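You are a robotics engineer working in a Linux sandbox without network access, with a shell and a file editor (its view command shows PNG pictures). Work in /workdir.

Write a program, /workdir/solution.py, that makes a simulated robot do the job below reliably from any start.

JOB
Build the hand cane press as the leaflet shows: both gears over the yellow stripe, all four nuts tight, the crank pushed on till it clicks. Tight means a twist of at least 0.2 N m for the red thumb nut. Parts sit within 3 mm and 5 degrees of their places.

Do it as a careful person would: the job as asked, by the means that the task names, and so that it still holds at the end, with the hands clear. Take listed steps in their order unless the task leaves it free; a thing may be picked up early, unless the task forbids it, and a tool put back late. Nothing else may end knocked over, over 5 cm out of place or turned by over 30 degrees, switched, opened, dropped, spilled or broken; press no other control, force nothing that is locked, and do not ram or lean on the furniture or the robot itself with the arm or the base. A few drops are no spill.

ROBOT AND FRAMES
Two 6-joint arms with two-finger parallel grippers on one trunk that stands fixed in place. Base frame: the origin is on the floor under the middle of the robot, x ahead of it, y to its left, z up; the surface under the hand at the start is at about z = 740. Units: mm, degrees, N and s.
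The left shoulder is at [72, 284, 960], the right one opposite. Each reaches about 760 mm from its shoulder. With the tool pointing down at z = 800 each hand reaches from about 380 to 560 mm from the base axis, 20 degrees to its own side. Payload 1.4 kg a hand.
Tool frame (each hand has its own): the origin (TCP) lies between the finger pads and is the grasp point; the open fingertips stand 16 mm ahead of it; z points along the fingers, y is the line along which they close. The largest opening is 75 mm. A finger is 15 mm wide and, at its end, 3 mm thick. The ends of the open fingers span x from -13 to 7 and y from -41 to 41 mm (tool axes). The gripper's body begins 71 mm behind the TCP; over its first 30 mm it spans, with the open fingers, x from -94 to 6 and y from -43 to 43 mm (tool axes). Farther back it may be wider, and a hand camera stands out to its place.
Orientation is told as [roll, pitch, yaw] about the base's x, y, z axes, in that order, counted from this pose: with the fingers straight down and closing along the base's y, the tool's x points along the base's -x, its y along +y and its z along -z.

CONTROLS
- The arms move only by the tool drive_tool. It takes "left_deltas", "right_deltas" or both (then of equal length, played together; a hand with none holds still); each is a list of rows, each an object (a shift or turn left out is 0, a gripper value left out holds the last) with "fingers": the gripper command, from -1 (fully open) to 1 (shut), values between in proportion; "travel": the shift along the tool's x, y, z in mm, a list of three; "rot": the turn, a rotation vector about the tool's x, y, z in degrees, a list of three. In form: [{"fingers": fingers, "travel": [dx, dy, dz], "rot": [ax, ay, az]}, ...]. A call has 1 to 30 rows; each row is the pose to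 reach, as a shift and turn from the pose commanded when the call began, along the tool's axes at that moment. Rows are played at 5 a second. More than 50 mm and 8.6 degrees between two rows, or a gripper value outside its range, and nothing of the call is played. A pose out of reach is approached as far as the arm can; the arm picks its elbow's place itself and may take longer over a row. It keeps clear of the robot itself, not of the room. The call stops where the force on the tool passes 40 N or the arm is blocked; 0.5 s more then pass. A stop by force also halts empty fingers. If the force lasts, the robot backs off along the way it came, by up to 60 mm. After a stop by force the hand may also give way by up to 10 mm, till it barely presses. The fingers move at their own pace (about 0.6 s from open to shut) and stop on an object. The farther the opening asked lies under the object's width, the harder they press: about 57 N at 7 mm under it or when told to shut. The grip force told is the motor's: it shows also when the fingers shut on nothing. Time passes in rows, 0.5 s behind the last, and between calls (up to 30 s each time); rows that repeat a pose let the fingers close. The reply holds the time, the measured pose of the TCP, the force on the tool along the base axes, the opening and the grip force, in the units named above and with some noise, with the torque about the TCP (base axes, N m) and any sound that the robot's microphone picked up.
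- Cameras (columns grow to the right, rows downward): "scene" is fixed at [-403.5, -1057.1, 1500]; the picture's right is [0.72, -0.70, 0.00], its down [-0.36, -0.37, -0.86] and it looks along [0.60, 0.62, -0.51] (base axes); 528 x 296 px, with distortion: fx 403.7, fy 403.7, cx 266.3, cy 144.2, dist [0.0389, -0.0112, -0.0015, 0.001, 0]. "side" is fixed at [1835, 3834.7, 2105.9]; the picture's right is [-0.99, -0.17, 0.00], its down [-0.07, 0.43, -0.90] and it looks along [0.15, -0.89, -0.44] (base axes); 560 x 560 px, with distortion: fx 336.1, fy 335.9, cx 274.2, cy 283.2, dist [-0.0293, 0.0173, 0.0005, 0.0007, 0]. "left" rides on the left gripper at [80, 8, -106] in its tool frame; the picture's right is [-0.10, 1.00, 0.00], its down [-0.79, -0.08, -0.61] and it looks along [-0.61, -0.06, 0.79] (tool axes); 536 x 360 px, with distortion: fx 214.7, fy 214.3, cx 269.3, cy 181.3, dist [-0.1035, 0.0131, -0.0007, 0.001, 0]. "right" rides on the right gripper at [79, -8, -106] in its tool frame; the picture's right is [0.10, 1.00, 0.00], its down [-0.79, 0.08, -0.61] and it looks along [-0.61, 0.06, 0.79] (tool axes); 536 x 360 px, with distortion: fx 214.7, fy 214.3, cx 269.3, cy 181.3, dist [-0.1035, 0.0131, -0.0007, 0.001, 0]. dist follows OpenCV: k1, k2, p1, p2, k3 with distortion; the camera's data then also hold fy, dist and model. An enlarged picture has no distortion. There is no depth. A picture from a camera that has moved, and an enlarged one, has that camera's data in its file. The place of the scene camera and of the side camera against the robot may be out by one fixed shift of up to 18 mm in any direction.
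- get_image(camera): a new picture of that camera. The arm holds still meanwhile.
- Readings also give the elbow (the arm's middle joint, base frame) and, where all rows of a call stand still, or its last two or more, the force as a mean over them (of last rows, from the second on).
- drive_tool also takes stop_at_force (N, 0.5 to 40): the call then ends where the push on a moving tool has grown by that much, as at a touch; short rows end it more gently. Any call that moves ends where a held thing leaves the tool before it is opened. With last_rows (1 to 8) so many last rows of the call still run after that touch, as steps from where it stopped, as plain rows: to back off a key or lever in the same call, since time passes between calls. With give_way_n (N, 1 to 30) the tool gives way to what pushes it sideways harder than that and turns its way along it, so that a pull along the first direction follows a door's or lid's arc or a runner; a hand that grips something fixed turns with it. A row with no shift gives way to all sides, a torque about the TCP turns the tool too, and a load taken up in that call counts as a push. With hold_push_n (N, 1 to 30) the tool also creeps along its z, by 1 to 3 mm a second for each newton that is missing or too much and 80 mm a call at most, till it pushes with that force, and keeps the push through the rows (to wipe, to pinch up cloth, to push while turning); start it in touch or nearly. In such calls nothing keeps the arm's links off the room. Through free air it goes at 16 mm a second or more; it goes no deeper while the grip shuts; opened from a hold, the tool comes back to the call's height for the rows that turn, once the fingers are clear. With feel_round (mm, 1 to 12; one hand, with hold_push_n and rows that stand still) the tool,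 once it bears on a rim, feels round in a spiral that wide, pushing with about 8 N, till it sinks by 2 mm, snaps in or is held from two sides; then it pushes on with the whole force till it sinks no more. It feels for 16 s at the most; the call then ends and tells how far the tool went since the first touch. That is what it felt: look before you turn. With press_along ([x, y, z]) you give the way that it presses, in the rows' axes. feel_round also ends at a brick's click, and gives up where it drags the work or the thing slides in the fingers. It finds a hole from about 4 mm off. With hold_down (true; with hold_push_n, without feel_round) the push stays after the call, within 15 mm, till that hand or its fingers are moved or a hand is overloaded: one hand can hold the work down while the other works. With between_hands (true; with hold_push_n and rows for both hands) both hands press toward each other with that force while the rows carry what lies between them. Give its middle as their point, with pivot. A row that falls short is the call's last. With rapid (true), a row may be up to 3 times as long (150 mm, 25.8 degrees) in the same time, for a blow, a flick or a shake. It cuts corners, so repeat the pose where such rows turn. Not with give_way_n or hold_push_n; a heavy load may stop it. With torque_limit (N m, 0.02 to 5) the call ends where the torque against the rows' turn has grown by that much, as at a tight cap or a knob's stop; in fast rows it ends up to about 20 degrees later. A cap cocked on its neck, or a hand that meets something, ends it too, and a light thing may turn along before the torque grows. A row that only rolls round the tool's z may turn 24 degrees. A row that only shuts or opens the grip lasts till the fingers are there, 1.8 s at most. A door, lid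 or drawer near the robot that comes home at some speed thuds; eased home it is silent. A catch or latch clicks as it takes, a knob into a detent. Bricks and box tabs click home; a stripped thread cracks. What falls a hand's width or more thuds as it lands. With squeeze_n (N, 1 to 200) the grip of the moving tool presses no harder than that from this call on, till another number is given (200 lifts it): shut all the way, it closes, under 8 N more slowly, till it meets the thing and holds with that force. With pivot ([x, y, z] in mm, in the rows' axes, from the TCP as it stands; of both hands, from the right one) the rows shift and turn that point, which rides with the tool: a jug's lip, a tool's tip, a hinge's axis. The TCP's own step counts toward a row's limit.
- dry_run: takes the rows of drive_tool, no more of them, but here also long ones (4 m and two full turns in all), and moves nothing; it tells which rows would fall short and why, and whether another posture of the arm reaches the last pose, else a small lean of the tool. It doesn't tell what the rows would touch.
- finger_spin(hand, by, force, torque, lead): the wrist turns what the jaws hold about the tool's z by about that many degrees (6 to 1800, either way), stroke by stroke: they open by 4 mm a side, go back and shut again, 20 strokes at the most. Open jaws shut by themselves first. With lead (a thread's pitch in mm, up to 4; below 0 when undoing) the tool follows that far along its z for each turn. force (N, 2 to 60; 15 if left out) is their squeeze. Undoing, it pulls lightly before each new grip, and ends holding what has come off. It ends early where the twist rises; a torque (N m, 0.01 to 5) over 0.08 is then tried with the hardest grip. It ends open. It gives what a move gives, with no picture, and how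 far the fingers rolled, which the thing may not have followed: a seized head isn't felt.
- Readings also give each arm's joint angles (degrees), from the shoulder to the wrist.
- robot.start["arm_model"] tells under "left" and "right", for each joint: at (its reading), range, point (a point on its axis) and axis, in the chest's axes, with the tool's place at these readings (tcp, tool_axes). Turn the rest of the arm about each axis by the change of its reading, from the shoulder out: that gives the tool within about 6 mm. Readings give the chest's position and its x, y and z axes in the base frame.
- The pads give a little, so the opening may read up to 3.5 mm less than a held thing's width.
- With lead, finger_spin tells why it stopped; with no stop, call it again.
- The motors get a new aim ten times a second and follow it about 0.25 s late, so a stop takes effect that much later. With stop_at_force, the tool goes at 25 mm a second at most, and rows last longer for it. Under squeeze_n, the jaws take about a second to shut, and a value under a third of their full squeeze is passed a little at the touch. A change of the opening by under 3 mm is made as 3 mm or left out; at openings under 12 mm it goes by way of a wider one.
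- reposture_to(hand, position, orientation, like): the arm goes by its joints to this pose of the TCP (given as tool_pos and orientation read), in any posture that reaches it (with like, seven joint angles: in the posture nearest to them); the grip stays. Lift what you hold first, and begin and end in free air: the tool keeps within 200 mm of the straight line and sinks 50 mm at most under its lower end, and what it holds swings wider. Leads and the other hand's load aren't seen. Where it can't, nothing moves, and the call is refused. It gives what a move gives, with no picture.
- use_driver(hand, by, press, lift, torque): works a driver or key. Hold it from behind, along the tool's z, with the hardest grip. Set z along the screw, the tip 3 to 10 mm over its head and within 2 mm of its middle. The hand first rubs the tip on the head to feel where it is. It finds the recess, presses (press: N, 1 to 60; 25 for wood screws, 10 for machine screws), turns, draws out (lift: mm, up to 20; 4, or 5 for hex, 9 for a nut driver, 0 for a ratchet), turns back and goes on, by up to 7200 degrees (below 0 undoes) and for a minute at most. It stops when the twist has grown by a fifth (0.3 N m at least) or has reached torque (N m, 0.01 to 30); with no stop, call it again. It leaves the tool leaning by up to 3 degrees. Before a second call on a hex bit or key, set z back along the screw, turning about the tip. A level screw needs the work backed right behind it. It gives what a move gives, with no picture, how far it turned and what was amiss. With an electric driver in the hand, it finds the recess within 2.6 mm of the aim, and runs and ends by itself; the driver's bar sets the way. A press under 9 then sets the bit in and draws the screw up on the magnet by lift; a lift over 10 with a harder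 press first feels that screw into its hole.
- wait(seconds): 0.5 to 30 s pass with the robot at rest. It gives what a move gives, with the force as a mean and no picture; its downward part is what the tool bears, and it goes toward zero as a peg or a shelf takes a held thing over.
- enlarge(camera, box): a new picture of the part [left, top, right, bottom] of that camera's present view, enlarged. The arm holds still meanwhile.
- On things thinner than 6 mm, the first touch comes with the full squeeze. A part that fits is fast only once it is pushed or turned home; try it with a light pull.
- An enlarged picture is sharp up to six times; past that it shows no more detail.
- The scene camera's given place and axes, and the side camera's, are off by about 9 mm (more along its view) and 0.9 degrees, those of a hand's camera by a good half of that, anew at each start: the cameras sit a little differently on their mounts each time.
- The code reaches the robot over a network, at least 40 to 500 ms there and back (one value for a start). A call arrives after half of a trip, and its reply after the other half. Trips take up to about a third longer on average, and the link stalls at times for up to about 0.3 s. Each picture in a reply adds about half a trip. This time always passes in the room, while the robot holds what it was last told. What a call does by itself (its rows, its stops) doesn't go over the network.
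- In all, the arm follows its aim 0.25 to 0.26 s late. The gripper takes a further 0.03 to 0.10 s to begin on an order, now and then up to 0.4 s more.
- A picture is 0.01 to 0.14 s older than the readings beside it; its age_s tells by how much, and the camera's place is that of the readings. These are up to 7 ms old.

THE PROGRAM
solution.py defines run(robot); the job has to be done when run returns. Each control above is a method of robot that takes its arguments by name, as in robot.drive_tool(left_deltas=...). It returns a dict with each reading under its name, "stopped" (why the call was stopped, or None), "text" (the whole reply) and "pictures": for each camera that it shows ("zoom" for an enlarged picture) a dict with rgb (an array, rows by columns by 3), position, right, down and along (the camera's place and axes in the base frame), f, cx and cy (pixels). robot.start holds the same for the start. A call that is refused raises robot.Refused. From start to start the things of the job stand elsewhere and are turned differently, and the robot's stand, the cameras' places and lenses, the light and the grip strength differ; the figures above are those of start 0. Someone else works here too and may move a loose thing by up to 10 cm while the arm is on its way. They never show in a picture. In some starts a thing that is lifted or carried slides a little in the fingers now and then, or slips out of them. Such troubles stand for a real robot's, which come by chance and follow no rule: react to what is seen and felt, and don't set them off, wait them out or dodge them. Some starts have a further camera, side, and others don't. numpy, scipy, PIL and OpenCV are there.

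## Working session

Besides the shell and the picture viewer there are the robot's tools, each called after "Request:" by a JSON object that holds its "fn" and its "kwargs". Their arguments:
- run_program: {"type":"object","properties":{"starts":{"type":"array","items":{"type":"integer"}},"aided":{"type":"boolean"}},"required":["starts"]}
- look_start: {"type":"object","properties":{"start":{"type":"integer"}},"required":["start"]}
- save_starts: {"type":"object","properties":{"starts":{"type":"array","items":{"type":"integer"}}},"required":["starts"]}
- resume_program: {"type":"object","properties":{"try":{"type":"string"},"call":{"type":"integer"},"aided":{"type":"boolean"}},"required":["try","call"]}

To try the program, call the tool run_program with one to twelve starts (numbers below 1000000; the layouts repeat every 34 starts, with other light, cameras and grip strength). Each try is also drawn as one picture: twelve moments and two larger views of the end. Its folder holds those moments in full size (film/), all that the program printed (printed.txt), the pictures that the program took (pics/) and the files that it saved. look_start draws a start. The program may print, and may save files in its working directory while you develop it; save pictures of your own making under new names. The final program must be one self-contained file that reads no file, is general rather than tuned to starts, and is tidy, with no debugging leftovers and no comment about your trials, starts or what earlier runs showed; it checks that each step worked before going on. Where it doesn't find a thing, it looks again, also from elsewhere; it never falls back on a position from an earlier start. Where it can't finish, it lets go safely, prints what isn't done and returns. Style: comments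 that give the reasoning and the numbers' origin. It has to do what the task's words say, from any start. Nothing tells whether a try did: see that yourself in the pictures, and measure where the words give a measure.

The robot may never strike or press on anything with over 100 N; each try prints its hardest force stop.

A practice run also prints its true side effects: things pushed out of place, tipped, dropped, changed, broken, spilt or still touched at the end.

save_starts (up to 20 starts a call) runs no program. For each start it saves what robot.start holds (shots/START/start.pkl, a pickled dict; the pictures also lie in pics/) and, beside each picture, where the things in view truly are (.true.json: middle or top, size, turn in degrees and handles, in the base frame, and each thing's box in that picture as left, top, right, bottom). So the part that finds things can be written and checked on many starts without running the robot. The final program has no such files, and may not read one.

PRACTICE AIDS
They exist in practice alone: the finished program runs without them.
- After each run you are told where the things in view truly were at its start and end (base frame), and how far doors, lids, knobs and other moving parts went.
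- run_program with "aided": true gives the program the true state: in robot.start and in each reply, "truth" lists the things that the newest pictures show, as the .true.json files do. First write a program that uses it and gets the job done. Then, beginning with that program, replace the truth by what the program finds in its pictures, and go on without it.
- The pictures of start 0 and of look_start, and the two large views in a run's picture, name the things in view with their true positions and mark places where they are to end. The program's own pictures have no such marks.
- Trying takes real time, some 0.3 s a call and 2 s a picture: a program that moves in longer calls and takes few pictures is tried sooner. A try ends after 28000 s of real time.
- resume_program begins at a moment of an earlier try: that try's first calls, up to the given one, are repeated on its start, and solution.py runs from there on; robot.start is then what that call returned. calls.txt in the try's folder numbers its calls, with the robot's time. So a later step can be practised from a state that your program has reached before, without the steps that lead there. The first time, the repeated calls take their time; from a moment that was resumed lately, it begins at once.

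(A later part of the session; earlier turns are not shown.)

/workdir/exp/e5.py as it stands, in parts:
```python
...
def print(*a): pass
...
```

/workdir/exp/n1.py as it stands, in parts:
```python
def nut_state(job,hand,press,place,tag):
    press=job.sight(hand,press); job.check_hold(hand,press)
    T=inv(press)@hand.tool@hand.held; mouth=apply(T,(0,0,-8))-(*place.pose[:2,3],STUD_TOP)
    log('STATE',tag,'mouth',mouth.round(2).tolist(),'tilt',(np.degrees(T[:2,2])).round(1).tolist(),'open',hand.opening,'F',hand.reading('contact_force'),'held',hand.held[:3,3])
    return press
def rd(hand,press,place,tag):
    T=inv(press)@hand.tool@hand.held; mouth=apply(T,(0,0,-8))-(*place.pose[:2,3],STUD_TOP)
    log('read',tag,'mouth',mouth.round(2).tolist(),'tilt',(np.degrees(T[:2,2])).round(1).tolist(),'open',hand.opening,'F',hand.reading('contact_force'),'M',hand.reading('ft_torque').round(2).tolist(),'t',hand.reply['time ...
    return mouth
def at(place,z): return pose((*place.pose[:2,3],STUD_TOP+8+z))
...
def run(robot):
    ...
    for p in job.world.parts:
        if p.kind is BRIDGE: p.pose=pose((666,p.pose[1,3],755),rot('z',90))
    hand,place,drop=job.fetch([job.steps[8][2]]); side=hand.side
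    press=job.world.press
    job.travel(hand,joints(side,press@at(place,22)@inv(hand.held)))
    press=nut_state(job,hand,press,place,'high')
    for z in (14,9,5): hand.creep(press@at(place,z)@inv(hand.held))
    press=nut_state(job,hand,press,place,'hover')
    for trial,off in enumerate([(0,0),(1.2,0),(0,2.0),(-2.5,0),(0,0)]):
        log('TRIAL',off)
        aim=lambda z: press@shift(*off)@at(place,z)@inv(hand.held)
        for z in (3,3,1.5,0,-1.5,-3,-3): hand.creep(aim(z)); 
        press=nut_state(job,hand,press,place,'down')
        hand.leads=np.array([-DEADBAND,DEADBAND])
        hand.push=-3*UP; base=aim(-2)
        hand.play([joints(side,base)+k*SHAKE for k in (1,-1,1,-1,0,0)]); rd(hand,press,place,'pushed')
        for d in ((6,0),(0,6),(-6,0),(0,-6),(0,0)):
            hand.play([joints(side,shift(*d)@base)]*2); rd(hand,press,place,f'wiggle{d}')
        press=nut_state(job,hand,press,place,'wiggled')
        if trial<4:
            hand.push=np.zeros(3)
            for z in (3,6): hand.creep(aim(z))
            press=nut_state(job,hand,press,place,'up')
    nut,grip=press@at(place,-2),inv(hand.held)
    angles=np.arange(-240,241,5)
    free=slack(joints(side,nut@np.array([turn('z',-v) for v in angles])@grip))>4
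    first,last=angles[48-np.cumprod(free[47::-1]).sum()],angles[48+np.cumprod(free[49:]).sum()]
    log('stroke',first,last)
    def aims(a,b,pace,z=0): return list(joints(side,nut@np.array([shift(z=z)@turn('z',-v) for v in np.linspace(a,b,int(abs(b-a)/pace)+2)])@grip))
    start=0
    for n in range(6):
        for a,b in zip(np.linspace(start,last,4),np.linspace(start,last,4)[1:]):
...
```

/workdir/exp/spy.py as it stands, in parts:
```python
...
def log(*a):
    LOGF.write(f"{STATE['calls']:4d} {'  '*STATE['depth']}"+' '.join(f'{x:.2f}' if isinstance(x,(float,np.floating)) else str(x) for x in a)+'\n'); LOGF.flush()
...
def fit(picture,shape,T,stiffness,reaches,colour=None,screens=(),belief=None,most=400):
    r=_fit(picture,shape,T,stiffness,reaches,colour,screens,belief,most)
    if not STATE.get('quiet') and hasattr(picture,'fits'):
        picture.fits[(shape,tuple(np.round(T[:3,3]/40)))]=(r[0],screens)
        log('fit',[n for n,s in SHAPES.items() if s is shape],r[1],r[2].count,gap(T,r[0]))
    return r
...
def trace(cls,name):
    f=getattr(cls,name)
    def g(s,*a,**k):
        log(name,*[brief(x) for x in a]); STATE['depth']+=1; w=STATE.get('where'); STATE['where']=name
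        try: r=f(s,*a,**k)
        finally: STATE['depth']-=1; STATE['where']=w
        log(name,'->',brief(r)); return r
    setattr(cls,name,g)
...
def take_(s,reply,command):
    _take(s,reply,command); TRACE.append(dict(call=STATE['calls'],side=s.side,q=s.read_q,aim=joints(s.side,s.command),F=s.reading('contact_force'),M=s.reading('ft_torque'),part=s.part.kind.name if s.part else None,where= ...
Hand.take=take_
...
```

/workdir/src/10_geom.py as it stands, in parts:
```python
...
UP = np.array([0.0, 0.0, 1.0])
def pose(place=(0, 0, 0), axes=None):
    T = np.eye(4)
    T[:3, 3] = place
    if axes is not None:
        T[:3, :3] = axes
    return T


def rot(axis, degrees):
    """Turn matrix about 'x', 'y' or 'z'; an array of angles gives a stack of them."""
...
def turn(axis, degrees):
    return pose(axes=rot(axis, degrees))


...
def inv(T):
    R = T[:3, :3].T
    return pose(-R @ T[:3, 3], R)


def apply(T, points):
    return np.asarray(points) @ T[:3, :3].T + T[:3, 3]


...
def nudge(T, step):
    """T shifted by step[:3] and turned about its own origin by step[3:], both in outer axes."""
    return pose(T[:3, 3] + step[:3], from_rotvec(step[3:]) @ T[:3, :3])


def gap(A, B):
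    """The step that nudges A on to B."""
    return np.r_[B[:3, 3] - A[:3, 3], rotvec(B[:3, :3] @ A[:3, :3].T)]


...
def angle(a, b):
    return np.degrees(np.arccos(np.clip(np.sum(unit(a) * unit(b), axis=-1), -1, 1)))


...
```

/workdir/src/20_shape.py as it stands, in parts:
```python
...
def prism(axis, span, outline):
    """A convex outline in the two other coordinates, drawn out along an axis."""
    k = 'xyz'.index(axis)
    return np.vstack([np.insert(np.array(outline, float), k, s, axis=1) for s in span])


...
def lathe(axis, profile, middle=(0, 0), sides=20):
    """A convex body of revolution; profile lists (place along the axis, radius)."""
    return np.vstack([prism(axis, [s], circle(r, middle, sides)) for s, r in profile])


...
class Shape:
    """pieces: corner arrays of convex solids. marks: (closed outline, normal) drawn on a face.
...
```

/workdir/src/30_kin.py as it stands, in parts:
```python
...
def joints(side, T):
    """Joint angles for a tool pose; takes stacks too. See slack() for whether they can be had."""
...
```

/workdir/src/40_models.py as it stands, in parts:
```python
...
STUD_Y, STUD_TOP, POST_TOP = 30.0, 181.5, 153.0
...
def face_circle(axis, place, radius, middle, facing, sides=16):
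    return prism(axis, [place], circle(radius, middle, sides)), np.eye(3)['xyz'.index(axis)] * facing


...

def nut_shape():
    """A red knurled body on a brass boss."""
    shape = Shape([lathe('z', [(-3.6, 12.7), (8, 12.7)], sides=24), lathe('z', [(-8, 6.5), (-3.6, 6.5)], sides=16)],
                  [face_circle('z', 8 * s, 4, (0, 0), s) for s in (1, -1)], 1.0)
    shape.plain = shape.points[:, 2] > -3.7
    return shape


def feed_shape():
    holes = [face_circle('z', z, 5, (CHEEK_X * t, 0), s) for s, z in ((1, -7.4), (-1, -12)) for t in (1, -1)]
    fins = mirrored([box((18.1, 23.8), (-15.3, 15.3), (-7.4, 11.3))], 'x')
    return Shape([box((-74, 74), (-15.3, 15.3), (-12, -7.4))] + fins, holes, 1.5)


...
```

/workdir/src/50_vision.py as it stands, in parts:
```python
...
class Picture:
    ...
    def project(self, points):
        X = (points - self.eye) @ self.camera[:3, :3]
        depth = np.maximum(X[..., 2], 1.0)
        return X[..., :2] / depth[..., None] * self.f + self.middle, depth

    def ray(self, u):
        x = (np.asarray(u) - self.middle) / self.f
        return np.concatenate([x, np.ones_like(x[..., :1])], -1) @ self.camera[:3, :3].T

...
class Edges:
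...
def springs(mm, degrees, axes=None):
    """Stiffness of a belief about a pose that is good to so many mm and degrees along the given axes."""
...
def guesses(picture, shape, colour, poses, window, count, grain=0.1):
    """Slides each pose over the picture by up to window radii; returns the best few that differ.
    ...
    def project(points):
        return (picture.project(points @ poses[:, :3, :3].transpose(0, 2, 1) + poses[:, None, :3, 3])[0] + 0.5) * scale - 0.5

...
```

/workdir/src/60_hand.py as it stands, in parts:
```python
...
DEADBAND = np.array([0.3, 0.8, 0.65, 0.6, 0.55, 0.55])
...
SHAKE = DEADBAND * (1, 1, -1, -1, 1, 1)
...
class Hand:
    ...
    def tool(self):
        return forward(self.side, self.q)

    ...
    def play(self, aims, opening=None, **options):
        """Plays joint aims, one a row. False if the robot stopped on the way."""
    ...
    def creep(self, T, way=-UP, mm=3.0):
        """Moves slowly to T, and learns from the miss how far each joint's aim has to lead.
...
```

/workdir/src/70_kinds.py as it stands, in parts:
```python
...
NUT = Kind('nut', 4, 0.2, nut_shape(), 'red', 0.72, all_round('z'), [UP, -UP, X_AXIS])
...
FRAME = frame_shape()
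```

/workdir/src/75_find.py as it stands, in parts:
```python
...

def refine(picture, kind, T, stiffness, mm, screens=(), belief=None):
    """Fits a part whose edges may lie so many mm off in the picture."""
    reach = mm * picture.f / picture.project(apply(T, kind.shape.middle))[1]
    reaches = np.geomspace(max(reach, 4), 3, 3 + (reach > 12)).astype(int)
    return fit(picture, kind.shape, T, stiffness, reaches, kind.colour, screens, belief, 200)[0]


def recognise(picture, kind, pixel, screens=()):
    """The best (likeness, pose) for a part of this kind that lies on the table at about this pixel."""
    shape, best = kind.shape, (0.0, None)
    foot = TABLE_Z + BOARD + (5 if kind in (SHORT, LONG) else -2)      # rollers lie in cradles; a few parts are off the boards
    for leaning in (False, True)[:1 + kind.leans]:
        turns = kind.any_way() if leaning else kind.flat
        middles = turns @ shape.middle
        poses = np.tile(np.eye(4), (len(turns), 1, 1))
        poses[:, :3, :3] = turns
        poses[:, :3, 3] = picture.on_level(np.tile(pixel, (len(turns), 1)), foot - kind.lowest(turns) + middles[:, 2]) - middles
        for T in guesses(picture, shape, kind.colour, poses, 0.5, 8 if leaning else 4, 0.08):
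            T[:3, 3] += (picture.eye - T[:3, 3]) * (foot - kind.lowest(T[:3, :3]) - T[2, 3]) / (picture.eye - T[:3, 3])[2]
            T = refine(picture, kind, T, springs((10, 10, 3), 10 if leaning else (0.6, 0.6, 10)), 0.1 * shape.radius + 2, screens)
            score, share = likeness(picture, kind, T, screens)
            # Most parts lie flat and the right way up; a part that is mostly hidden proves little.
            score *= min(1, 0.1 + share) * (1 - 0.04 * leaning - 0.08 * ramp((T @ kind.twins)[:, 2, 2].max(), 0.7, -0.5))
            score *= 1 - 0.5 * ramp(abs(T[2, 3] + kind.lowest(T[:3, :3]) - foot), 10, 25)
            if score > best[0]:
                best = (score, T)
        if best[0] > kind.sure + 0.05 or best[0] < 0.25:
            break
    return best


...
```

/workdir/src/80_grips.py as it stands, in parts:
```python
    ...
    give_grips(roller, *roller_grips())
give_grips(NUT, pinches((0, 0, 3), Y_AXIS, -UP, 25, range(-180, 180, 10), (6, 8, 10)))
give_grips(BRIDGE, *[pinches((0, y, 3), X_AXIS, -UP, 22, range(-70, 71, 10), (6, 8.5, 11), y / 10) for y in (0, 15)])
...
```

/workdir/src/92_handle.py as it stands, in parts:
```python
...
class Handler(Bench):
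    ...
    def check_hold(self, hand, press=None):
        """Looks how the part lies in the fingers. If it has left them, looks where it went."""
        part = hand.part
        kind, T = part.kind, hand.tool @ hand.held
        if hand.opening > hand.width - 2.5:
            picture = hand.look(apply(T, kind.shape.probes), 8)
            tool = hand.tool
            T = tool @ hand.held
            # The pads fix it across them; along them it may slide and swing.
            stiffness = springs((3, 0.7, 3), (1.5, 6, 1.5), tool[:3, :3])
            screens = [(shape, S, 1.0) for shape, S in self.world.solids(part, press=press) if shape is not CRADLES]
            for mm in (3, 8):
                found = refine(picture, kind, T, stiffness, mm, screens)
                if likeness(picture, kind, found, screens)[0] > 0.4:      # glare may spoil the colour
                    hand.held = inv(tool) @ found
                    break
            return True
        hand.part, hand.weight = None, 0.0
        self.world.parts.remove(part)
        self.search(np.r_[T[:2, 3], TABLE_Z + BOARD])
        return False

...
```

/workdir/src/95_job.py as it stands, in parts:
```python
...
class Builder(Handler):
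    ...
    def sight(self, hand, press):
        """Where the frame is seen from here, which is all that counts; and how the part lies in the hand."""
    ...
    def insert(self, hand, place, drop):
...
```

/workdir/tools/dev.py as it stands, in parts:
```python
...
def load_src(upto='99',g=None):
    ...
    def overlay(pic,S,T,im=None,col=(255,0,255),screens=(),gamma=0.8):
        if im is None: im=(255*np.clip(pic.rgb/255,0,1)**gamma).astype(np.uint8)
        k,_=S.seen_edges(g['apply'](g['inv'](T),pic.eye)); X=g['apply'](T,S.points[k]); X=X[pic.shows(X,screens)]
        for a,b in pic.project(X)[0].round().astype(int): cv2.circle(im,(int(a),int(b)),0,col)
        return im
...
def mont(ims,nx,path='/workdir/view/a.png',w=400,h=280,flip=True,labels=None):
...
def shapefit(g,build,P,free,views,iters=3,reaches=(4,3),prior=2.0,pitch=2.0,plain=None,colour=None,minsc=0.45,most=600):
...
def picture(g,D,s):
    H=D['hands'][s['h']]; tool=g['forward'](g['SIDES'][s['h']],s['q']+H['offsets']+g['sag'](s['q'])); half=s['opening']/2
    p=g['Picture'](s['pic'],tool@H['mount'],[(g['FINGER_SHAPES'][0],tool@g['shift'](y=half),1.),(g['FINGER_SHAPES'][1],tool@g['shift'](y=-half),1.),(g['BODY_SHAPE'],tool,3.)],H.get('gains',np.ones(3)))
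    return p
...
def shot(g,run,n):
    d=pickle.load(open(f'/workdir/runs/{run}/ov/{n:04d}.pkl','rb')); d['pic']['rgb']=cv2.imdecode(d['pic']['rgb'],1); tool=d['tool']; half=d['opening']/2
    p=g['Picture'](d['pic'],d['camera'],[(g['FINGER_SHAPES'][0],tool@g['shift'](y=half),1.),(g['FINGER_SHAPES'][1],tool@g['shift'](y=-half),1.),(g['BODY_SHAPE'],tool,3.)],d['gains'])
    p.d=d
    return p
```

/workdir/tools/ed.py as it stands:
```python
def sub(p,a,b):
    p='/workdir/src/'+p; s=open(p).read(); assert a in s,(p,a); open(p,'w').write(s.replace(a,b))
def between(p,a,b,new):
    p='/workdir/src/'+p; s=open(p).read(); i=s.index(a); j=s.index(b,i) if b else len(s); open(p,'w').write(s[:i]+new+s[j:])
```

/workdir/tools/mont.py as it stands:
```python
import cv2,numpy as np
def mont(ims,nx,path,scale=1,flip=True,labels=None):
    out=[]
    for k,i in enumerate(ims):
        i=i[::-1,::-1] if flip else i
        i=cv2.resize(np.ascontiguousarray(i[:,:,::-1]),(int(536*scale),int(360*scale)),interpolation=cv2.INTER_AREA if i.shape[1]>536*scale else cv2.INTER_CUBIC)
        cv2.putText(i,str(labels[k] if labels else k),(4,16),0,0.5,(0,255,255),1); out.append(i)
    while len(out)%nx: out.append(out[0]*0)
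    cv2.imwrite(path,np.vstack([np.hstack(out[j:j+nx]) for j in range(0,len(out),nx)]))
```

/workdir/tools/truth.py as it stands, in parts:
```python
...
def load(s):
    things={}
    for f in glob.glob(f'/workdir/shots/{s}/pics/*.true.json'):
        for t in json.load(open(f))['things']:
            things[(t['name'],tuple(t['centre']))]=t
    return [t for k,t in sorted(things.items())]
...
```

```bash
cd /workdir; cat > /tmp/a.py <<'EOF'
import sys; sys.path.insert(0,'/workdir/tools')
from dev import *
g=load_src('99'); globals().update({k:v for k,v in g.items() if k[0]!='_'})
def build(P):
    lobe=np.array([(P['v'],-15),(P['p'],0),(P['v'],15),(P['v'],165),(P['p'],180),(P['v'],195)])
    pcs=[prism('z',(P['b'],8),lobe[:,:1]*np.c_[np.cos(np.radians(lobe[:,1]+a)),np.sin(np.radians(lobe[:,1]+a))]) for a in range(0,180,30)]
    return pcs+[lathe('z',[(-8,P['boss']),(P['b'],P['boss'])],sides=24)],[face_circle('z',8,P['h'],(0,0),1,24)]
P=dict(p=13.4,v=12.6,b=-3.7,boss=6.8,h=4.1)
def mk(P):
    S=Shape(*build(P),pitch=0.8); S.sharp&=np.abs(S.tangents[:,2])<0.5; S.plain=S.points[:,2]>P['b']-.1; return S
S=mk(P); views=[]; ims=[]
for n in (137,145,158,166,179,187,200,208,221,229):
    pf=shot(g,'022_start2',n-1); p=shot(g,'022_start2',n); press=p.d['press']
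    F=fit(pf,FRAME,press,springs(5,.8),(14,9,6,4,3),'green',most=700)[0]
    T=p.d['tool']@p.d['held']; m=apply(inv(F)@T,(0,0,-8)); ray=T[:3,3]-p.eye; T[:3,3]-=ray*(m[2]-STUD_TOP)/ray[2]
    K=springs((5,5,0.05),(3,3,10),F[:3,:3])
    best=max([fit(p,S,T@turn('z',a),K,(8,5,3,3),'red') for a in (0,10,20)],key=lambda r:r[1])
    print(n,best[1],apply(inv(F)@best[0],(0,0,-8))-(64,-30,STUD_TOP),(inv(p.d['tool'])@best[0])[:3,3],angle(best[0][:3,2],F[:3,2]))
    views.append([p,best[0],K,nudge(T,np.r_[0,0,0,gap(T,best[0])[3:]]),()])
S=shapefit(g,build,P,list(P),views,6,(4,3),pitch=.8,colour='red',minsc=.2)
S=mk(P)
for v in views[:2]: ims.append(overlay(v[0],S,v[1],col=(0,255,255)))
for n in (114,115,120,128):
    p=shot(g,'022_start2',n)
    if n>119: T=p.d['tool']@p.d['held']
    else:
        T=recognise(p,NUT,p.size/2)[1]
    best=max([fit(p,S,T@turn('z',a),springs(10,(3,3,10)),(12,8,5,3,3),'red') for a in (0,10,20)],key=lambda r:r[1])
    print(n,best[1],best[0][:3,3],(inv(p.d['tool'])@best[0])[:3,3]); ims.append(overlay(p,S,best[0],col=(0,255,255)))
mont(ims,2,w=900,h=600)
EOF
python3 /tmp/a.py
```

```text
137 0.38428757865670776 [-8.71  0.6  -0.03] [-1.37  0.03 16.4 ] 2.7211712655439806
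145 0.36005080551941504 [-8.45  0.46 -0.04] [-1.24  0.03 16.25] 3.312266636547266
158 0.37855548939128225 [-6.98 -1.44 -0.04] [-1.11  0.07 16.03] 2.335678734135984
166 0.37602314901468314 [-7.5  -1.47 -0.04] [-1.27  0.09 16.22] 2.5162738179080213
179 0.38941898871457997 [-6.83  0.44 -0.05] [-1.06  0.02 16.02] 2.033424698783572
187 0.37137312010309814 [-7.32  0.47 -0.04] [-1.15  0.04 16.09] 2.1002802318636538
200 0.39853253997880406 [-9.15 -0.51 -0.05] [-0.98  0.01 15.88] 1.5694880883315183
208 0.3979844071970421 [-9.64 -0.47 -0.05] [-0.97  0.01 15.85] 1.9429131242517999
221 0.3720174351591453 [-8.93 -1.76 -0.04] [-1.42  0.18 16.35] 3.4538532419161805
229 0.35499330851219635 [-8.65 -1.14 -0.04] [-0.95 -0.03 15.87] 2.7174253918917364
p=13.38 v=12.78 b=-4.22 boss=5.68 h=4.14 | score 0.491 10
114 0.8356147843276429 [ 464.91 -284.9   754.59] [19.12 30.13 64.55]
115 0.8425337385031354 [ 430.56 -303.25  751.01] [-8.73  2.94 68.44]
120 0.1927502484819015 [ 429.54 -298.88  818.77] [ 2.29 -0.38  7.7 ]
128 0.5367072684910361 [409.25  31.1  934.26] [-1.63  0.21 16.35]
```

View /workdir/view/a.png

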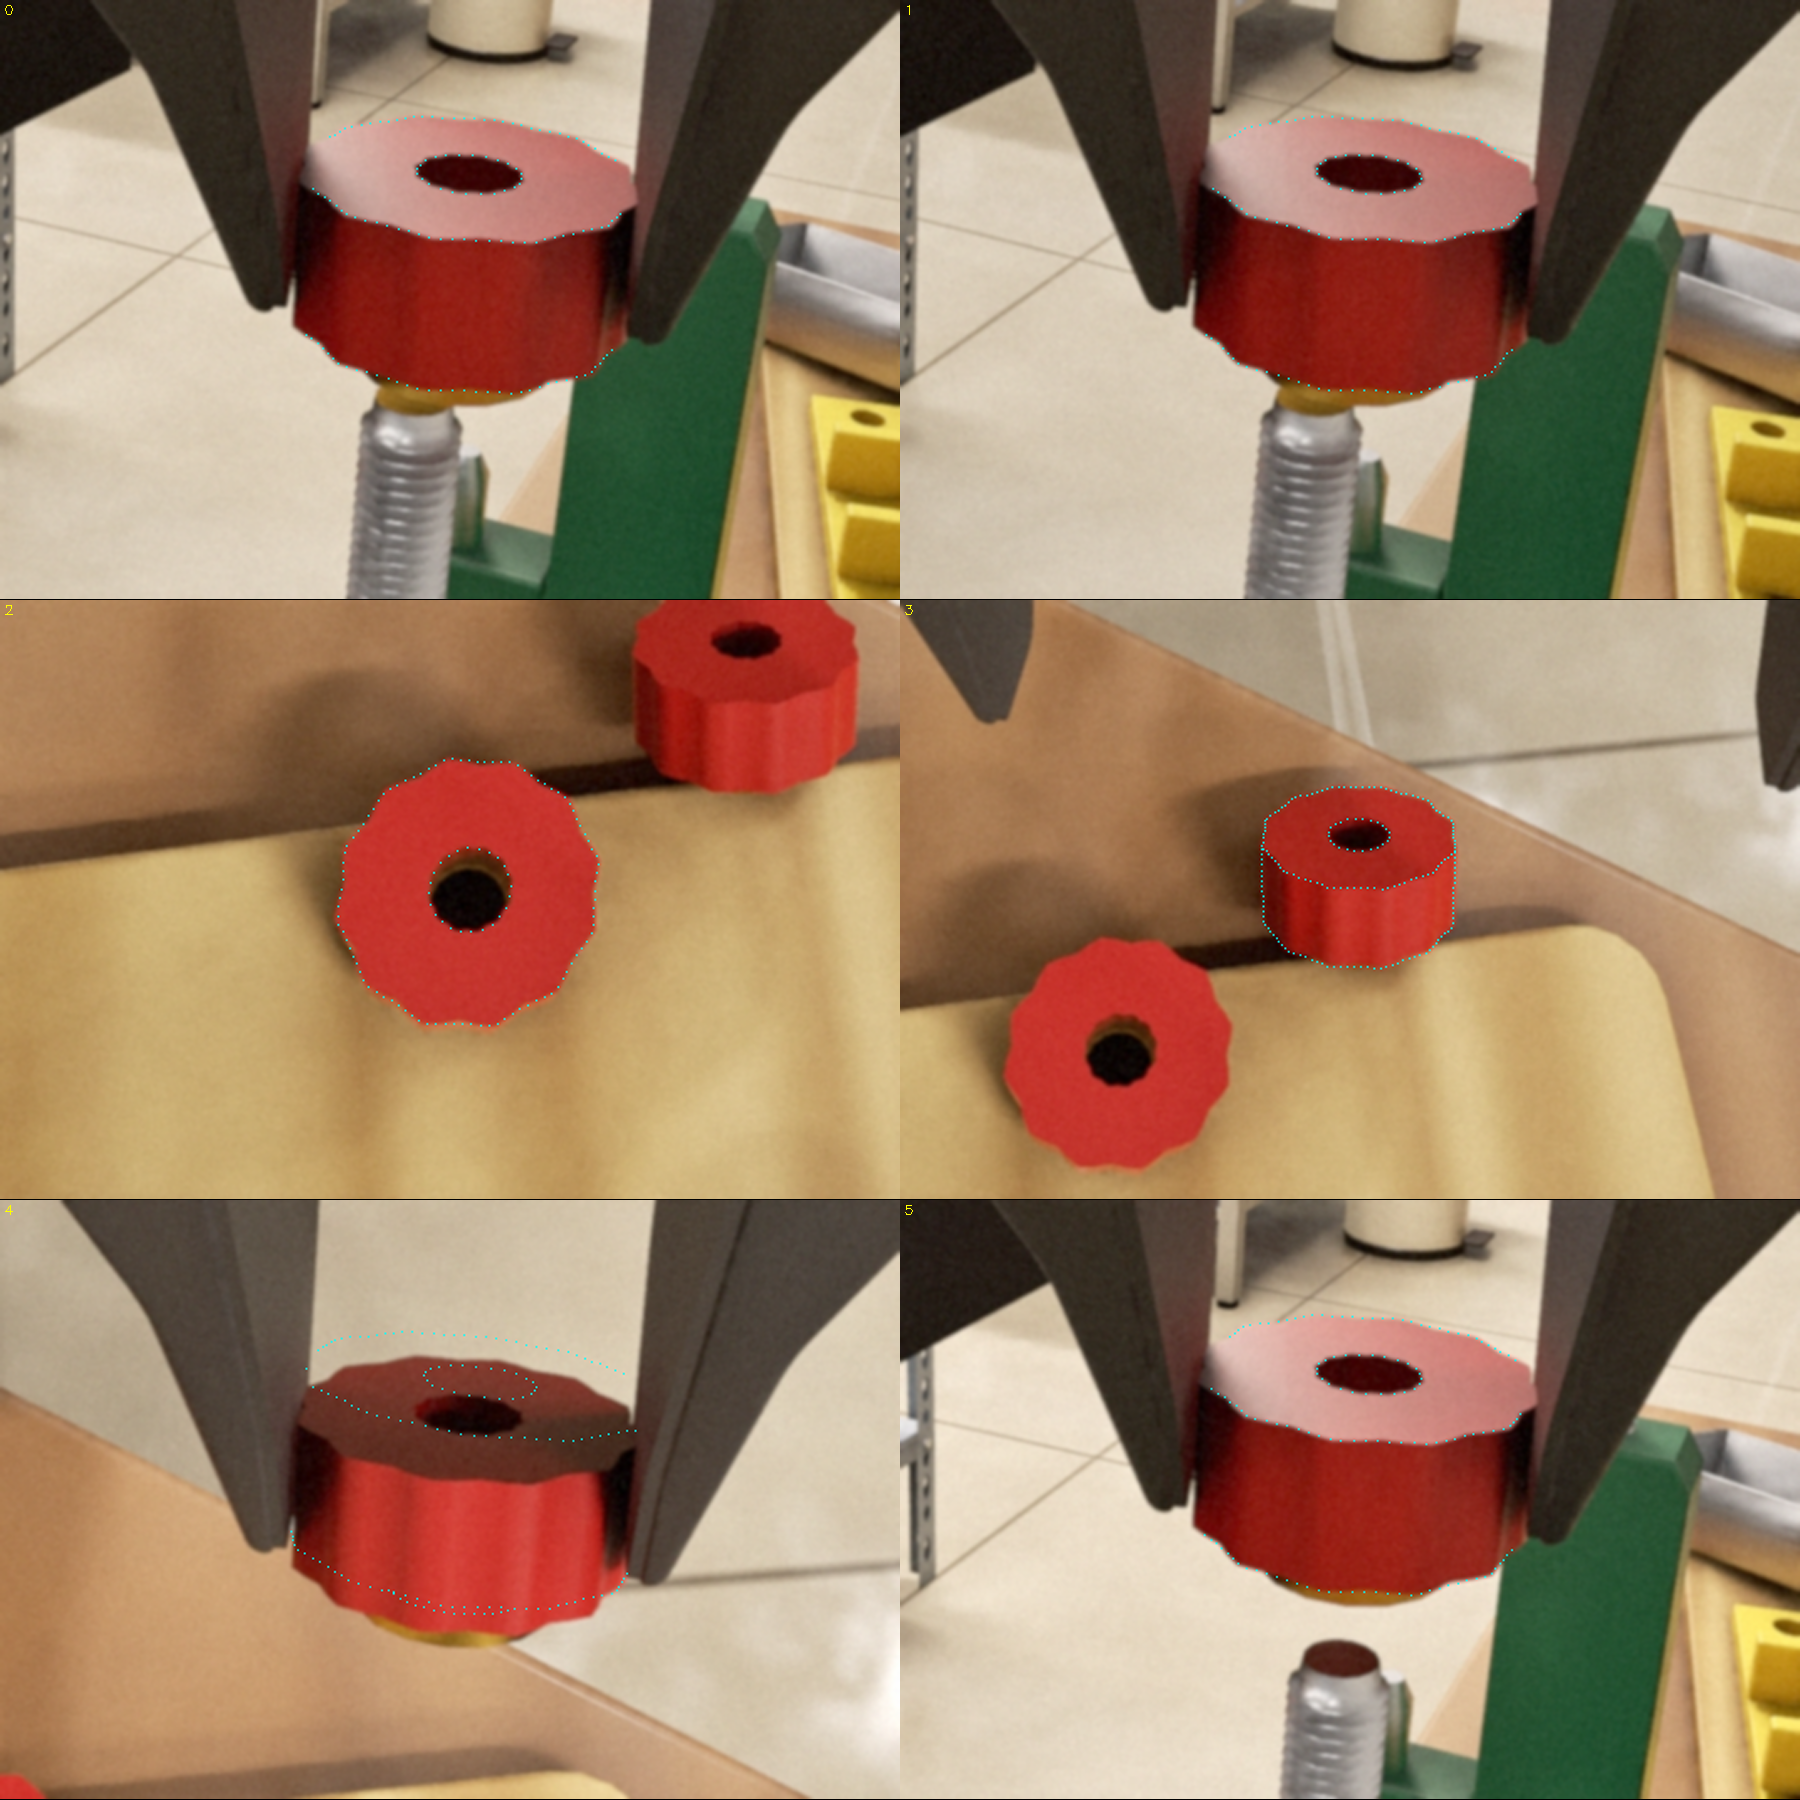

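```bash
cd /workdir; python3 - <<'EOF'
import pickle,numpy as np
np.set_printoptions(precision=2,suppress=True,linewidth=220,floatmode='fixed',sign=' ')
T=pickle.load(open('runs/022_start2/trace.pkl','rb'))
prev=None
for t in T:
    if prev is not None and 124<=t['call']<=175:
        print(t['call'],'daim',t['aim']-prev['aim'],'dq',t['q']-prev['q'],'lag',t['aim']-t['q'])
    prev=t
EOF
```

```text
124 daim [-0.69  0.86  2.90 -2.66 -0.87 -0.22] dq [-0.24  0.19  2.06 -1.75 -0.43 -0.36] lag [-0.22  0.07  0.44 -0.63 -1.02 -0.19]
125 daim [ 0.26 -0.14  1.23 -1.25 -0.65  1.11] dq [ 0.01  0.01  1.53 -1.55 -1.09  0.70] lag [ 0.03 -0.08  0.14 -0.34 -0.59  0.22]
126 daim [ 0.01  0.01  0.78 -0.70  1.52 -0.73] dq [ 0.12 -0.03  0.36 -0.39  0.68 -0.38] lag [-0.08 -0.04  0.55 -0.65  0.26 -0.13]
129 daim [-0.38 -0.94  1.11 -0.98  0.07  0.46] dq [-0.16 -0.10  0.90 -0.99 -0.03  0.29] lag [-0.29 -0.88  0.77 -0.64  0.36  0.05]
130 daim [ 0.30  0.81  0.22  0.63  0.29 -0.35] dq [ 0.10 -0.37  0.91 -0.70  0.06 -0.00] lag [-0.10  0.29  0.07  0.70  0.59 -0.30]
131 daim [-0.36  0.76 -1.07  0.25  0.04 -0.17] dq [-0.30  0.51 -0.95  1.13  0.05 -0.51] lag [-0.17  0.54 -0.05 -0.18  0.58  0.04]
132 daim [ 0.60 -1.64  1.13 -1.59 -0.60  0.35] dq [ 0.21 -0.24  0.41 -0.93 -0.15 -0.02] lag [ 0.22 -0.86  0.68 -0.84  0.14  0.41]
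133 daim [-0.19  0.70  0.99 -0.55  0.80  0.36] dq [ 0.01 -0.62  1.28 -1.25  0.25  0.55] lag [ 0.02  0.46  0.39 -0.13  0.68  0.22]
134 daim [ 0.01  0.69 -0.22  0.53  0.12 -0.40] dq [ 0.03  0.04  0.04  0.01 -0.04 -0.19] lag [-0.01  1.11  0.13  0.39  0.85  0.00]
135 daim [ 0.03  0.57  0.04  0.37  0.25  0.11] dq [ 0.01  0.23 -0.42  0.39  0.04 -0.01] lag [ 0.01  1.44  0.60  0.37  1.06  0.12]
138 daim [-0.00 -0.28  0.48  0.26 -0.27 -0.10] dq [-0.05  0.08 -0.12  0.12 -0.14 -0.08] lag [ 0.06  1.09  1.19  0.50  0.94  0.09]
139 daim [-0.45  1.51 -2.54  1.26 -0.09 -0.50] dq [-0.14  0.86 -1.45  1.22  0.09 -0.10] lag [-0.25  1.74  0.10  0.55  0.76 -0.30]
140 daim [ 1.05 -0.58  1.01 -0.98  0.22  1.17] dq [ 0.32  0.05 -0.13 -0.01  0.04  0.48] lag [ 0.47  1.11  1.24 -0.42  0.93  0.39]
141 daim [-0.15 -2.38  3.93 -1.48 -0.03 -0.16] dq [-0.04 -2.24  3.87 -3.22 -0.05 -0.05] lag [ 0.37  0.97  1.30  1.32  0.95  0.28]
142 daim [-1.07  0.55 -0.95  0.96 -0.22 -1.20] dq [-0.32 -0.12  0.29 -0.08 -0.08 -0.81] lag [-0.38  1.65  0.06  2.35  0.81 -0.11]
143 daim [ 0.61  0.90 -1.45  0.24  0.13  0.68] dq [ 0.17  0.60 -1.05  0.87 -0.03  0.17] lag [ 0.07  1.95 -0.35  1.72  0.97  0.41]
146 daim [-0.02  0.02 -2.71  1.42 -0.15  0.53] dq [-0.10  1.32 -2.60  2.67  0.26  0.36] lag [ 0.15  0.65 -0.47  0.47  0.57  0.58]
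147 daim [-0.15 -0.76 -0.57  0.62 -1.50 -0.54] dq [ 0.06  0.20 -0.81  1.01 -0.37  0.02] lag [-0.06 -0.30 -0.23  0.08 -0.56  0.01]
150 daim [-0.36 -1.16  2.18 -2.01  1.24 -0.67] dq [-0.16 -0.25  0.77 -0.89  0.25 -0.28] lag [-0.26 -1.21  1.18 -1.03  0.42 -0.37]
151 daim [ 0.28 -0.35  0.57 -0.39 -1.24  1.13] dq [ 0.07 -0.31  0.60 -0.60 -0.20  0.56] lag [-0.05 -1.25  1.16 -0.83 -0.62  0.20]
152 daim [ 0.07  0.95  0.36 -0.16  1.17 -0.94] dq [ 0.07  0.04  0.03  0.01  0.08 -0.23] lag [-0.05 -0.34  1.49 -1.00  0.47 -0.50]
153 daim [ 0.07  0.03  0.48 -0.55  0.23 -0.13] dq [ 0.14 -0.44  0.82 -0.70  0.01 -0.22] lag [-0.12  0.14  1.15 -0.85  0.70 -0.42]
154 daim [-0.37  0.81  0.27 -0.18 -0.69  0.71] dq [-0.30 -0.05  0.24 -0.25 -0.19  0.29] lag [-0.20  0.99  1.18 -0.78  0.20  0.00]
155 daim [ 0.25  0.32  0.40 -0.28 -0.17 -0.62] dq [ 0.18  0.00  0.05 -0.09  0.01 -0.08] lag [-0.13  1.31  1.54 -0.98  0.01 -0.53]
156 daim [ 0.18  0.32  0.08 -0.22  1.15 -0.12] dq [-0.01 -0.00  0.08 -0.11  0.01 -0.08] lag [ 0.07  1.64  1.54 -1.08  1.15 -0.57]
159 daim [-0.12 -0.25 -0.93  1.73 -0.09  0.50] dq [-0.06  0.15 -0.28  0.33 -0.08 -0.23] lag [-0.00  1.24  0.89  0.32  1.14  0.15]
160 daim [-0.45  1.51 -2.54  1.26 -0.09 -0.50] dq [-0.15  1.02 -1.93  1.64  0.05 -0.01] lag [-0.29  1.73  0.28 -0.06  1.00 -0.34]
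161 daim [ 1.05 -0.58  1.02 -0.99  0.22  1.17] dq [ 0.39  0.07 -0.08 -0.12  0.06  0.73] lag [ 0.36  1.08  1.38 -0.92  1.15  0.10]
162 daim [-0.15 -2.38  3.92 -1.47 -0.03 -0.17] dq [-0.06 -2.09  3.64 -3.08 -0.06 -0.01] lag [ 0.28  0.79  1.66  0.69  1.18 -0.06]
163 daim [-1.07  0.56 -0.96  0.96 -0.22 -1.20] dq [-0.36 -0.01  0.09  0.15 -0.13 -0.91] lag [-0.43  1.36  0.61  1.51  1.08 -0.34]
164 daim [ 0.61  0.89 -1.44  0.23  0.13  0.69] dq [ 0.16  0.74 -1.26  0.98  0.06  0.30] lag [ 0.02  1.51  0.43  0.76  1.15  0.04]
167 daim [-0.36 -0.12 -2.53  1.28 -0.29  0.03] dq [-0.19  0.89 -1.78  1.80  0.20 -0.04] lag [-0.15  0.50 -0.31  0.24  0.65  0.11]
168 daim [ 0.60 -1.53 -0.41  0.37  0.16  0.54] dq [ 0.31 -0.06 -0.77  0.43  0.50  0.54] lag [ 0.14 -0.97  0.05  0.18  0.31  0.11]
171 daim [-0.06  1.86 -0.01 -0.94 -1.08 -1.08] dq [ 0.00  0.13  0.24 -0.88 -0.38 -0.73] lag [ 0.08  0.76 -0.20  0.12 -0.40 -0.24]
172 daim [-0.08  0.26 -0.17  0.69  0.34  0.67] dq [-0.12  0.50 -0.38  0.49 -0.01  0.17] lag [ 0.12  0.52  0.01  0.32 -0.05  0.26]
173 daim [ 0.16 -1.76  1.04 -0.60  0.04  0.15] dq [ 0.12 -0.16  0.03  0.26  0.06  0.12] lag [ 0.16 -1.07  1.02 -0.55 -0.07  0.29]
174 daim [-0.15 -0.13  0.79 -0.87 -0.41 -0.23] dq [-0.05 -0.63  1.11 -0.95 -0.15 -0.05] lag [ 0.06 -0.57  0.70 -0.47 -0.33  0.11]
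175 daim [-0.05  1.57 -0.37 -0.20 -0.08  0.27] dq [ 0.04  0.06  0.10 -0.13  0.10  0.01] lag [-0.03  0.93  0.23 -0.54 -0.51  0.37]
```

```bash
cd /workdir; cat > /tmp/a.py <<'EOF'
import sys; sys.path.insert(0,'/workdir/tools')
from dev import *
g=load_src('99'); globals().update({k:v for k,v in g.items() if k[0]!='_'})
def build(P):
    lobe=np.array([(P['v'],-15),(P['p'],0),(P['v'],15),(P['v'],165),(P['p'],180),(P['v'],195)])
    pcs=[prism('z',(P['b'],8),lobe[:,:1]*np.c_[np.cos(np.radians(lobe[:,1]+a)),np.sin(np.radians(lobe[:,1]+a))]) for a in range(0,180,30)]
    return pcs+[lathe('z',[(P['m'],P['boss']),(P['b'],P['boss'])],sides=24)],[face_circle('z',8,P['h'],(0,0),1,24)]
P=dict(p=13.25,v=12.6,b=-4.0,boss=6.9,h=4.1,m=-8.3)
S0=Shape
def Sh(*a,**k):
    S=S0(*a,**k); S.sharp&=np.abs(S.tangents[:,2])<0.5; return S
g['Shape']=Sh
S=Sh(*build(P),pitch=.8); views=[]; ims=[]
for run,n in [('022_start2',n) for n in (114,115,120,123,128,137,149)]+[('021_start2',n) for n in (158,160,163)]:
    p=shot(g,run,n)
    if p.d['held'] is not None:
        T=p.d['tool']@p.d['held']
        c=[nudge(T,np.r_[0,0,0,p.d['tool'][:3,1]*a]) for a in range(-30,31,5)]
        T=guesses(p,S,'red',np.array(c),.6,1,.03)[0]
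    else: T=recognise(p,NUT,p.size/2)[1]
    p.screens=[(s,t,0.) for s,t,_ in p.screens]
    K=springs(10,(6,6,10))
    best=max([fit(p,S,T@turn('z',a),K,(16,12,8,5,3,3),None) for a in (0,10,20)],key=lambda r:r[1])
    print(n,best[1],(inv(p.d['tool'])@best[0])[:3,3])
    views.append([p,best[0],K,best[0],()])
S=shapefit(g,build,P,['v','b','boss','h','m'],views,6,(5,3),pitch=.8,minsc=.4)
for v in views[2:]: ims.append(overlay(v[0],S,v[1],col=(0,255,255))); print((inv(v[0].d['tool'])@v[1])[:3,3])
mont(ims,3,w=600,h=400)
EOF
python3 /tmp/a.py
```

```text
114 0.8716007614272473 [20.29 29.75 62.76]
115 0.8547547594921072 [-7.64  2.85 66.56]
120 0.8137487439469498 [ 0.17  0.19 14.1 ]
123 0.836293528814379 [ 0.18  0.16 14.07]
128 0.8274269401226757 [ 0.16  0.18 14.1 ]
137 0.8114253871569049 [ 0.27  0.15 13.94]
149 0.8240921146860356 [ 0.17  0.18 14.08]
158 0.8050491748924737 [ 1.43  0.65 17.48]
160 0.7275355682447301 [-1.31  0.86 24.3 ]
163 0.7322719678294217 [-1.74  0.83 24.99]
v=12.40 b=-3.76 boss=7.68 h=4.04 m=-7.72 | score 0.827 10
[ 0.99  0.13 13.07]
[ 0.92  0.1  13.13]
[ 0.89  0.12 13.18]
[ 1.03  0.09 12.98]
[ 0.93  0.11 13.13]
[ 2.22  0.61 16.45]
[-0.32  1.   23.06]
[-0.44  1.05 23.26]
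```

View /workdir/view/a.png

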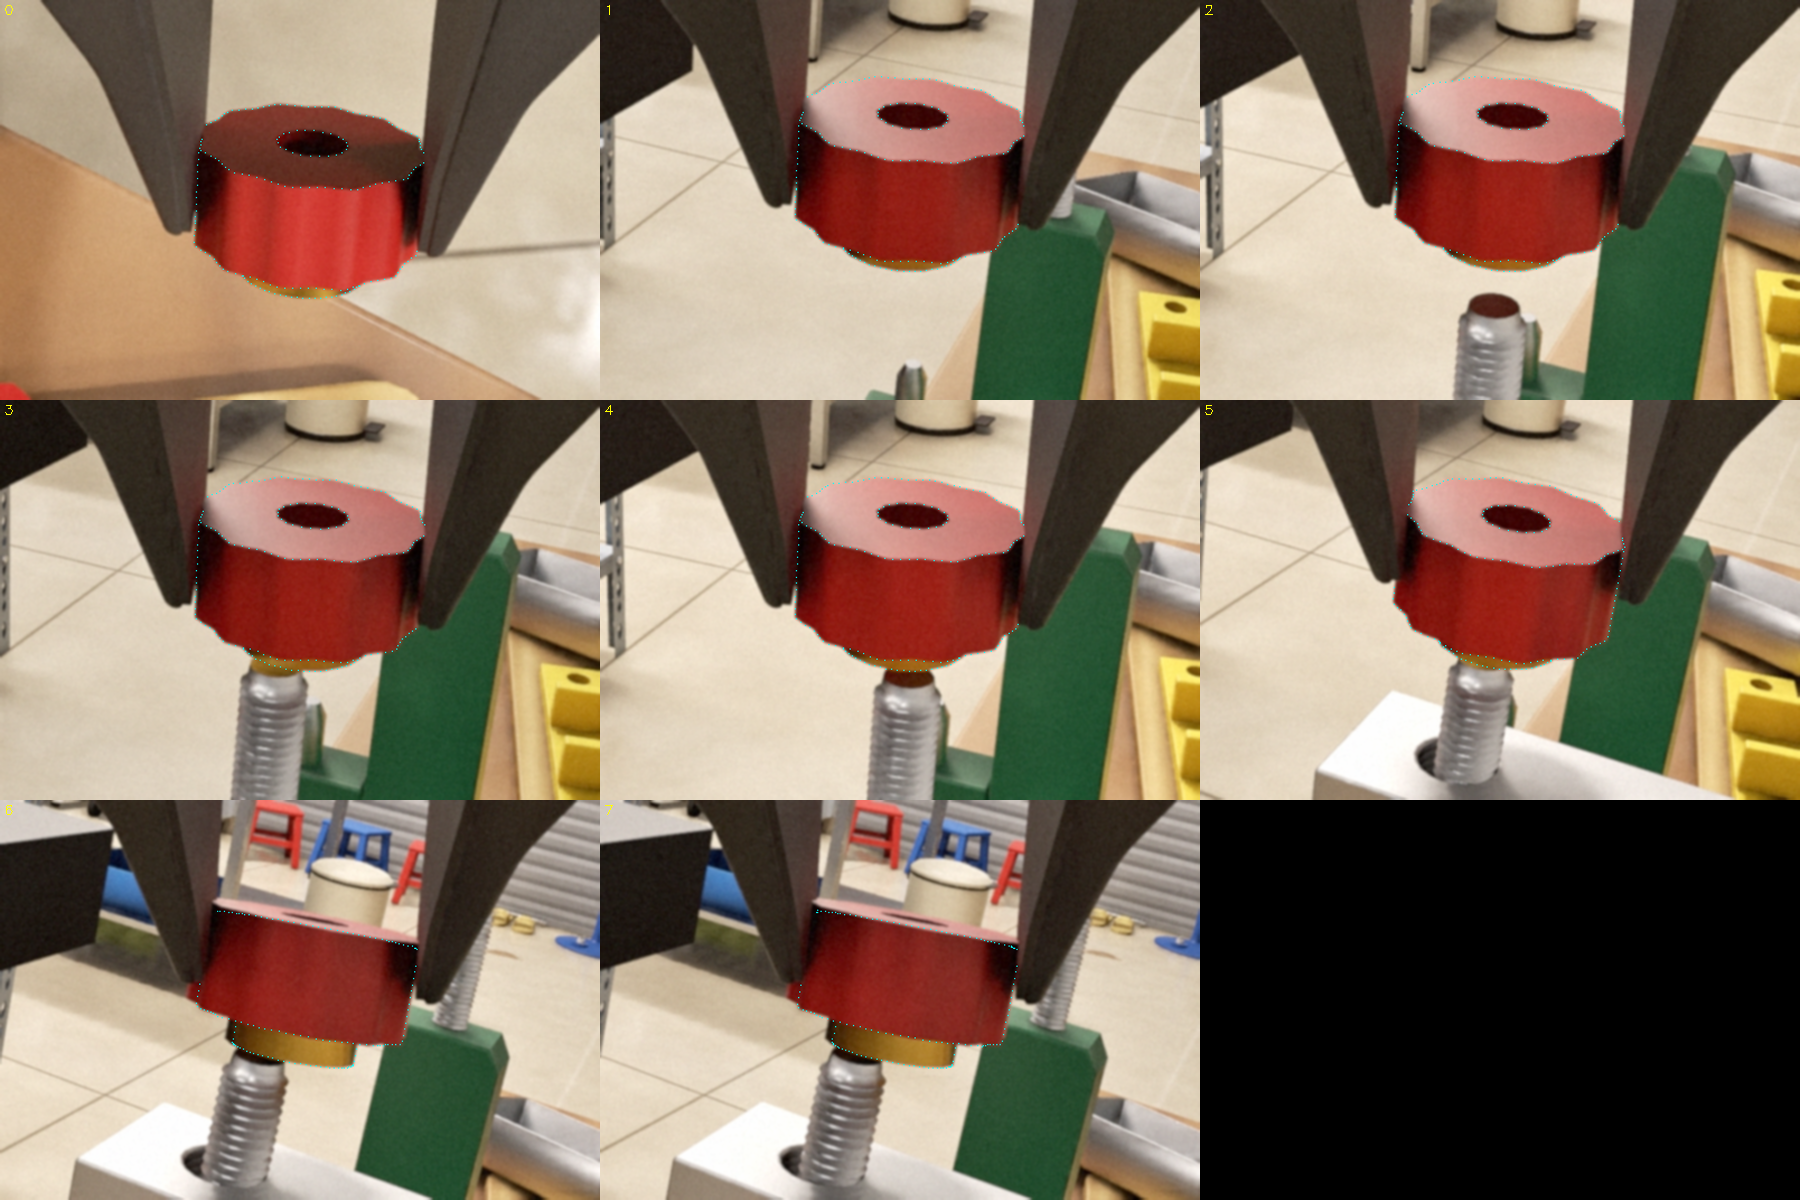

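```bash
cd /workdir; cat > /tmp/e.py <<'EOF'
import sys; sys.path.insert(0,'/workdir/tools')
from ed import *
between('40_models.py',"def nut_shape","def feed_shape",'''def nut_shape():
    """A red body with twelve ribs on a brass boss. Its distance is told from its size, so the ribs count."""
    rib = np.array([(12.2, -3.27), (13.5, 0), (12.2, 3.27)])
    ribs = [prism('z', (-4, 8), np.vstack([rib, -rib])) @ rot('z', a) for a in range(0, 180, 30)]
    shape = Shape(ribs + [lathe('z', [(-8, 7.8), (-4, 7.8)], sides=24)], [face_circle('z', 8 * s, 4.1, (0, 0), s) for s in (1, -1)], 1.0)
    shape.plain = shape.points[:, 2] > -4.1
    shape.sharp &= np.abs(shape.tangents[:, 2]) < 0.5      # the ribs are shaded as if round
    return shape


''')
between('75_find.py',"def refine","def recognise",'''def refine(picture, kind, T, stiffness, mm, screens=(), belief=None):
    """Fits a part whose edges may lie so many mm off in the picture."""
    per_mm = picture.f / picture.project(apply(T, kind.shape.middle))[1]
    reaches = np.geomspace(max(mm * per_mm, 4), 3, 3 + (mm * per_mm > 12)).astype(int)
    T = fit(picture, kind.shape, T, stiffness, reaches, kind.colour, screens, belief, 200)[0]
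    if kind is NUT and per_mm > 3:      # from near, its ribs show; glare often hides the red of its top
        return max([fit(picture, kind.shape, T @ turn('z', a), stiffness, (8, 5, 3, 3), None, screens) for a in (0, 10, -10)],
                   key=lambda found: found[1])[0]
    return T


''')
sub('80_grips.py',"25, range(-180, 180, 10), (6, 8, 10))","26, range(-180, 180, 10), (6, 8))")
sub('92_handle.py',"stiffness = springs((3, 0.7, 3), (1.5, 6, 1.5), tool[:3, :3])","stiffness = springs((3, 0.7, 3), 6 if kind is NUT else (1.5, 6, 1.5), tool[:3, :3])")
sub('92_handle.py',"> 0.4:      # glare","> 0.3:      # glare")
EOF
python3 /tmp/e.py
sed -i "s/TRACE.append(dict(call=/TRACE.append(dict(j=s.reading('joint angles'),pos=s.reading('tool_pos'),call=/" exp/spy.py
python3 - <<'EOF'
s=open('/workdir/exp/n1.py').read()
i=s.index("    for trial,off"); j=s.index("    nut,grip=press@at(place,-2)")
s=s[:i]+'''    off=np.zeros(3); got=0
    def mouth(press): return apply(inv(press)@hand.tool@hand.held,(0,0,-8))-(*place.pose[:2,3],STUD_TOP)
    for trial in range(14):
        log('TRIAL',trial)
        aim=lambda z: press@at(place,z)@inv(hand.held)
        hand.creep(aim(2.5)); press=job.sight(hand,press); rd(hand,press,place,'hover')
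        hand.creep(aim(-4),mm=1.5); press=job.sight(hand,press); m=rd(hand,press,place,'down')
        hand.push=-3*UP; hand.play([joints(side,aim(-3))+k*SHAKE for k in (1.5,-1.5,1.5,-1.5,0)])
        press=nut_state(job,hand,press,place,'shaken'); hand.push=np.zeros(3)
        if mouth(press)[2]<-1:
            got+=1
            if got==3: break
        hand.leads=np.array([-DEADBAND,DEADBAND])
        hand.creep(aim(5))
'''+s[j:]
open('/workdir/exp/n1.py','w').write(s)
EOF
tools/build.sh 99 exp/spy.py exp/n1.py
```

```text
(no output)
```

Request:
{"fn": "resume_program", "kwargs": {"try": "015_start2", "call": 112}}

```text
start 2: the program ran to its end; ended at 395 s after 141 calls; force stops 0; side effects: cp nut1 is still touched; picture: runs/023_start2/film.png
truly, at the start (base frame, mm): short-shafted roller middle [599.0, 357.0, 780.0], turned -115.0 degrees; hand press frame middle [613.0, 90.0, 831.0], turned -90.0 degrees; long-shafted roller middle [690.0, 363.0, 780.0], turned -117.0 degrees; juice pan middle [428.0, 442.0, 761.0], turned 150.0 degrees; pulp strainer middle [536.0, 264.0, 758.0], turned -78.0 degrees; feed plate middle [447.0, 317.0, 760.0], turned -78.0 degrees; brass bearing block middle [509.0, -67.0, 762.0], turned -2.0 degrees; white spacer block middle [581.0, -80.0, 775.0], turned -90.0 degrees; black top block middle [412.0, -72.0, 761.0], turned 46.0 degrees; clamp bridge middle [664.0, -80.0, 755.0], turned -90.0 degrees; brass bearing block middle [506.0, -155.0, 762.0], turned -90.0 degrees; white spacer block middle [555.0, -246.0, 775.0], turned 122.0 degrees; black top block middle [431.0, -155.0, 761.0], turned -90.0 degrees; clamp bridge middle [664.0, -155.0, 755.0], turned -90.0 degrees; red thumb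 nut middle [431.0, -217.0, 756.0], turned -90.0 degrees; red thumb nut middle [438.0, -298.0, 751.0], turned 145.0 degrees
truly, at the end (base frame, mm): short-shafted roller middle [599.0, 357.0, 780.0], turned -160.0 degrees; hand press frame middle [441.0, 89.0, 831.0], turned -89.0 degrees; long-shafted roller middle [690.0, 364.0, 780.0], turned -132.0 degrees; juice pan middle [428.0, 443.0, 761.0], turned 150.0 degrees; pulp strainer middle [536.0, 264.0, 758.0], turned -78.0 degrees; feed plate middle [447.0, 317.0, 760.0], turned -78.0 degrees; brass bearing block middle [509.0, -67.0, 762.0], turned -2.0 degrees; white spacer block middle [581.0, -80.0, 775.0], turned -90.0 degrees; black top block middle [412.0, -72.0, 761.0], turned 46.0 degrees; clamp bridge middle [664.0, -80.0, 755.0], turned -90.0 degrees; brass bearing block middle [506.0, -155.0, 762.0], turned -90.0 degrees; white spacer block middle [555.0, -246.0, 775.0], turned 122.0 degrees; black top block middle [431.0, -155.0, 761.0], turned -90.0 degrees; clamp bridge middle [664.0, -155.0, 755.0], turned -90.0 degrees; red thumb nut middle [431.0, -217.0, 756.0], turned -90.0 degrees; red thumb nut middle [413.0, 24.0, 920.0], turned 147.0 degrees
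```

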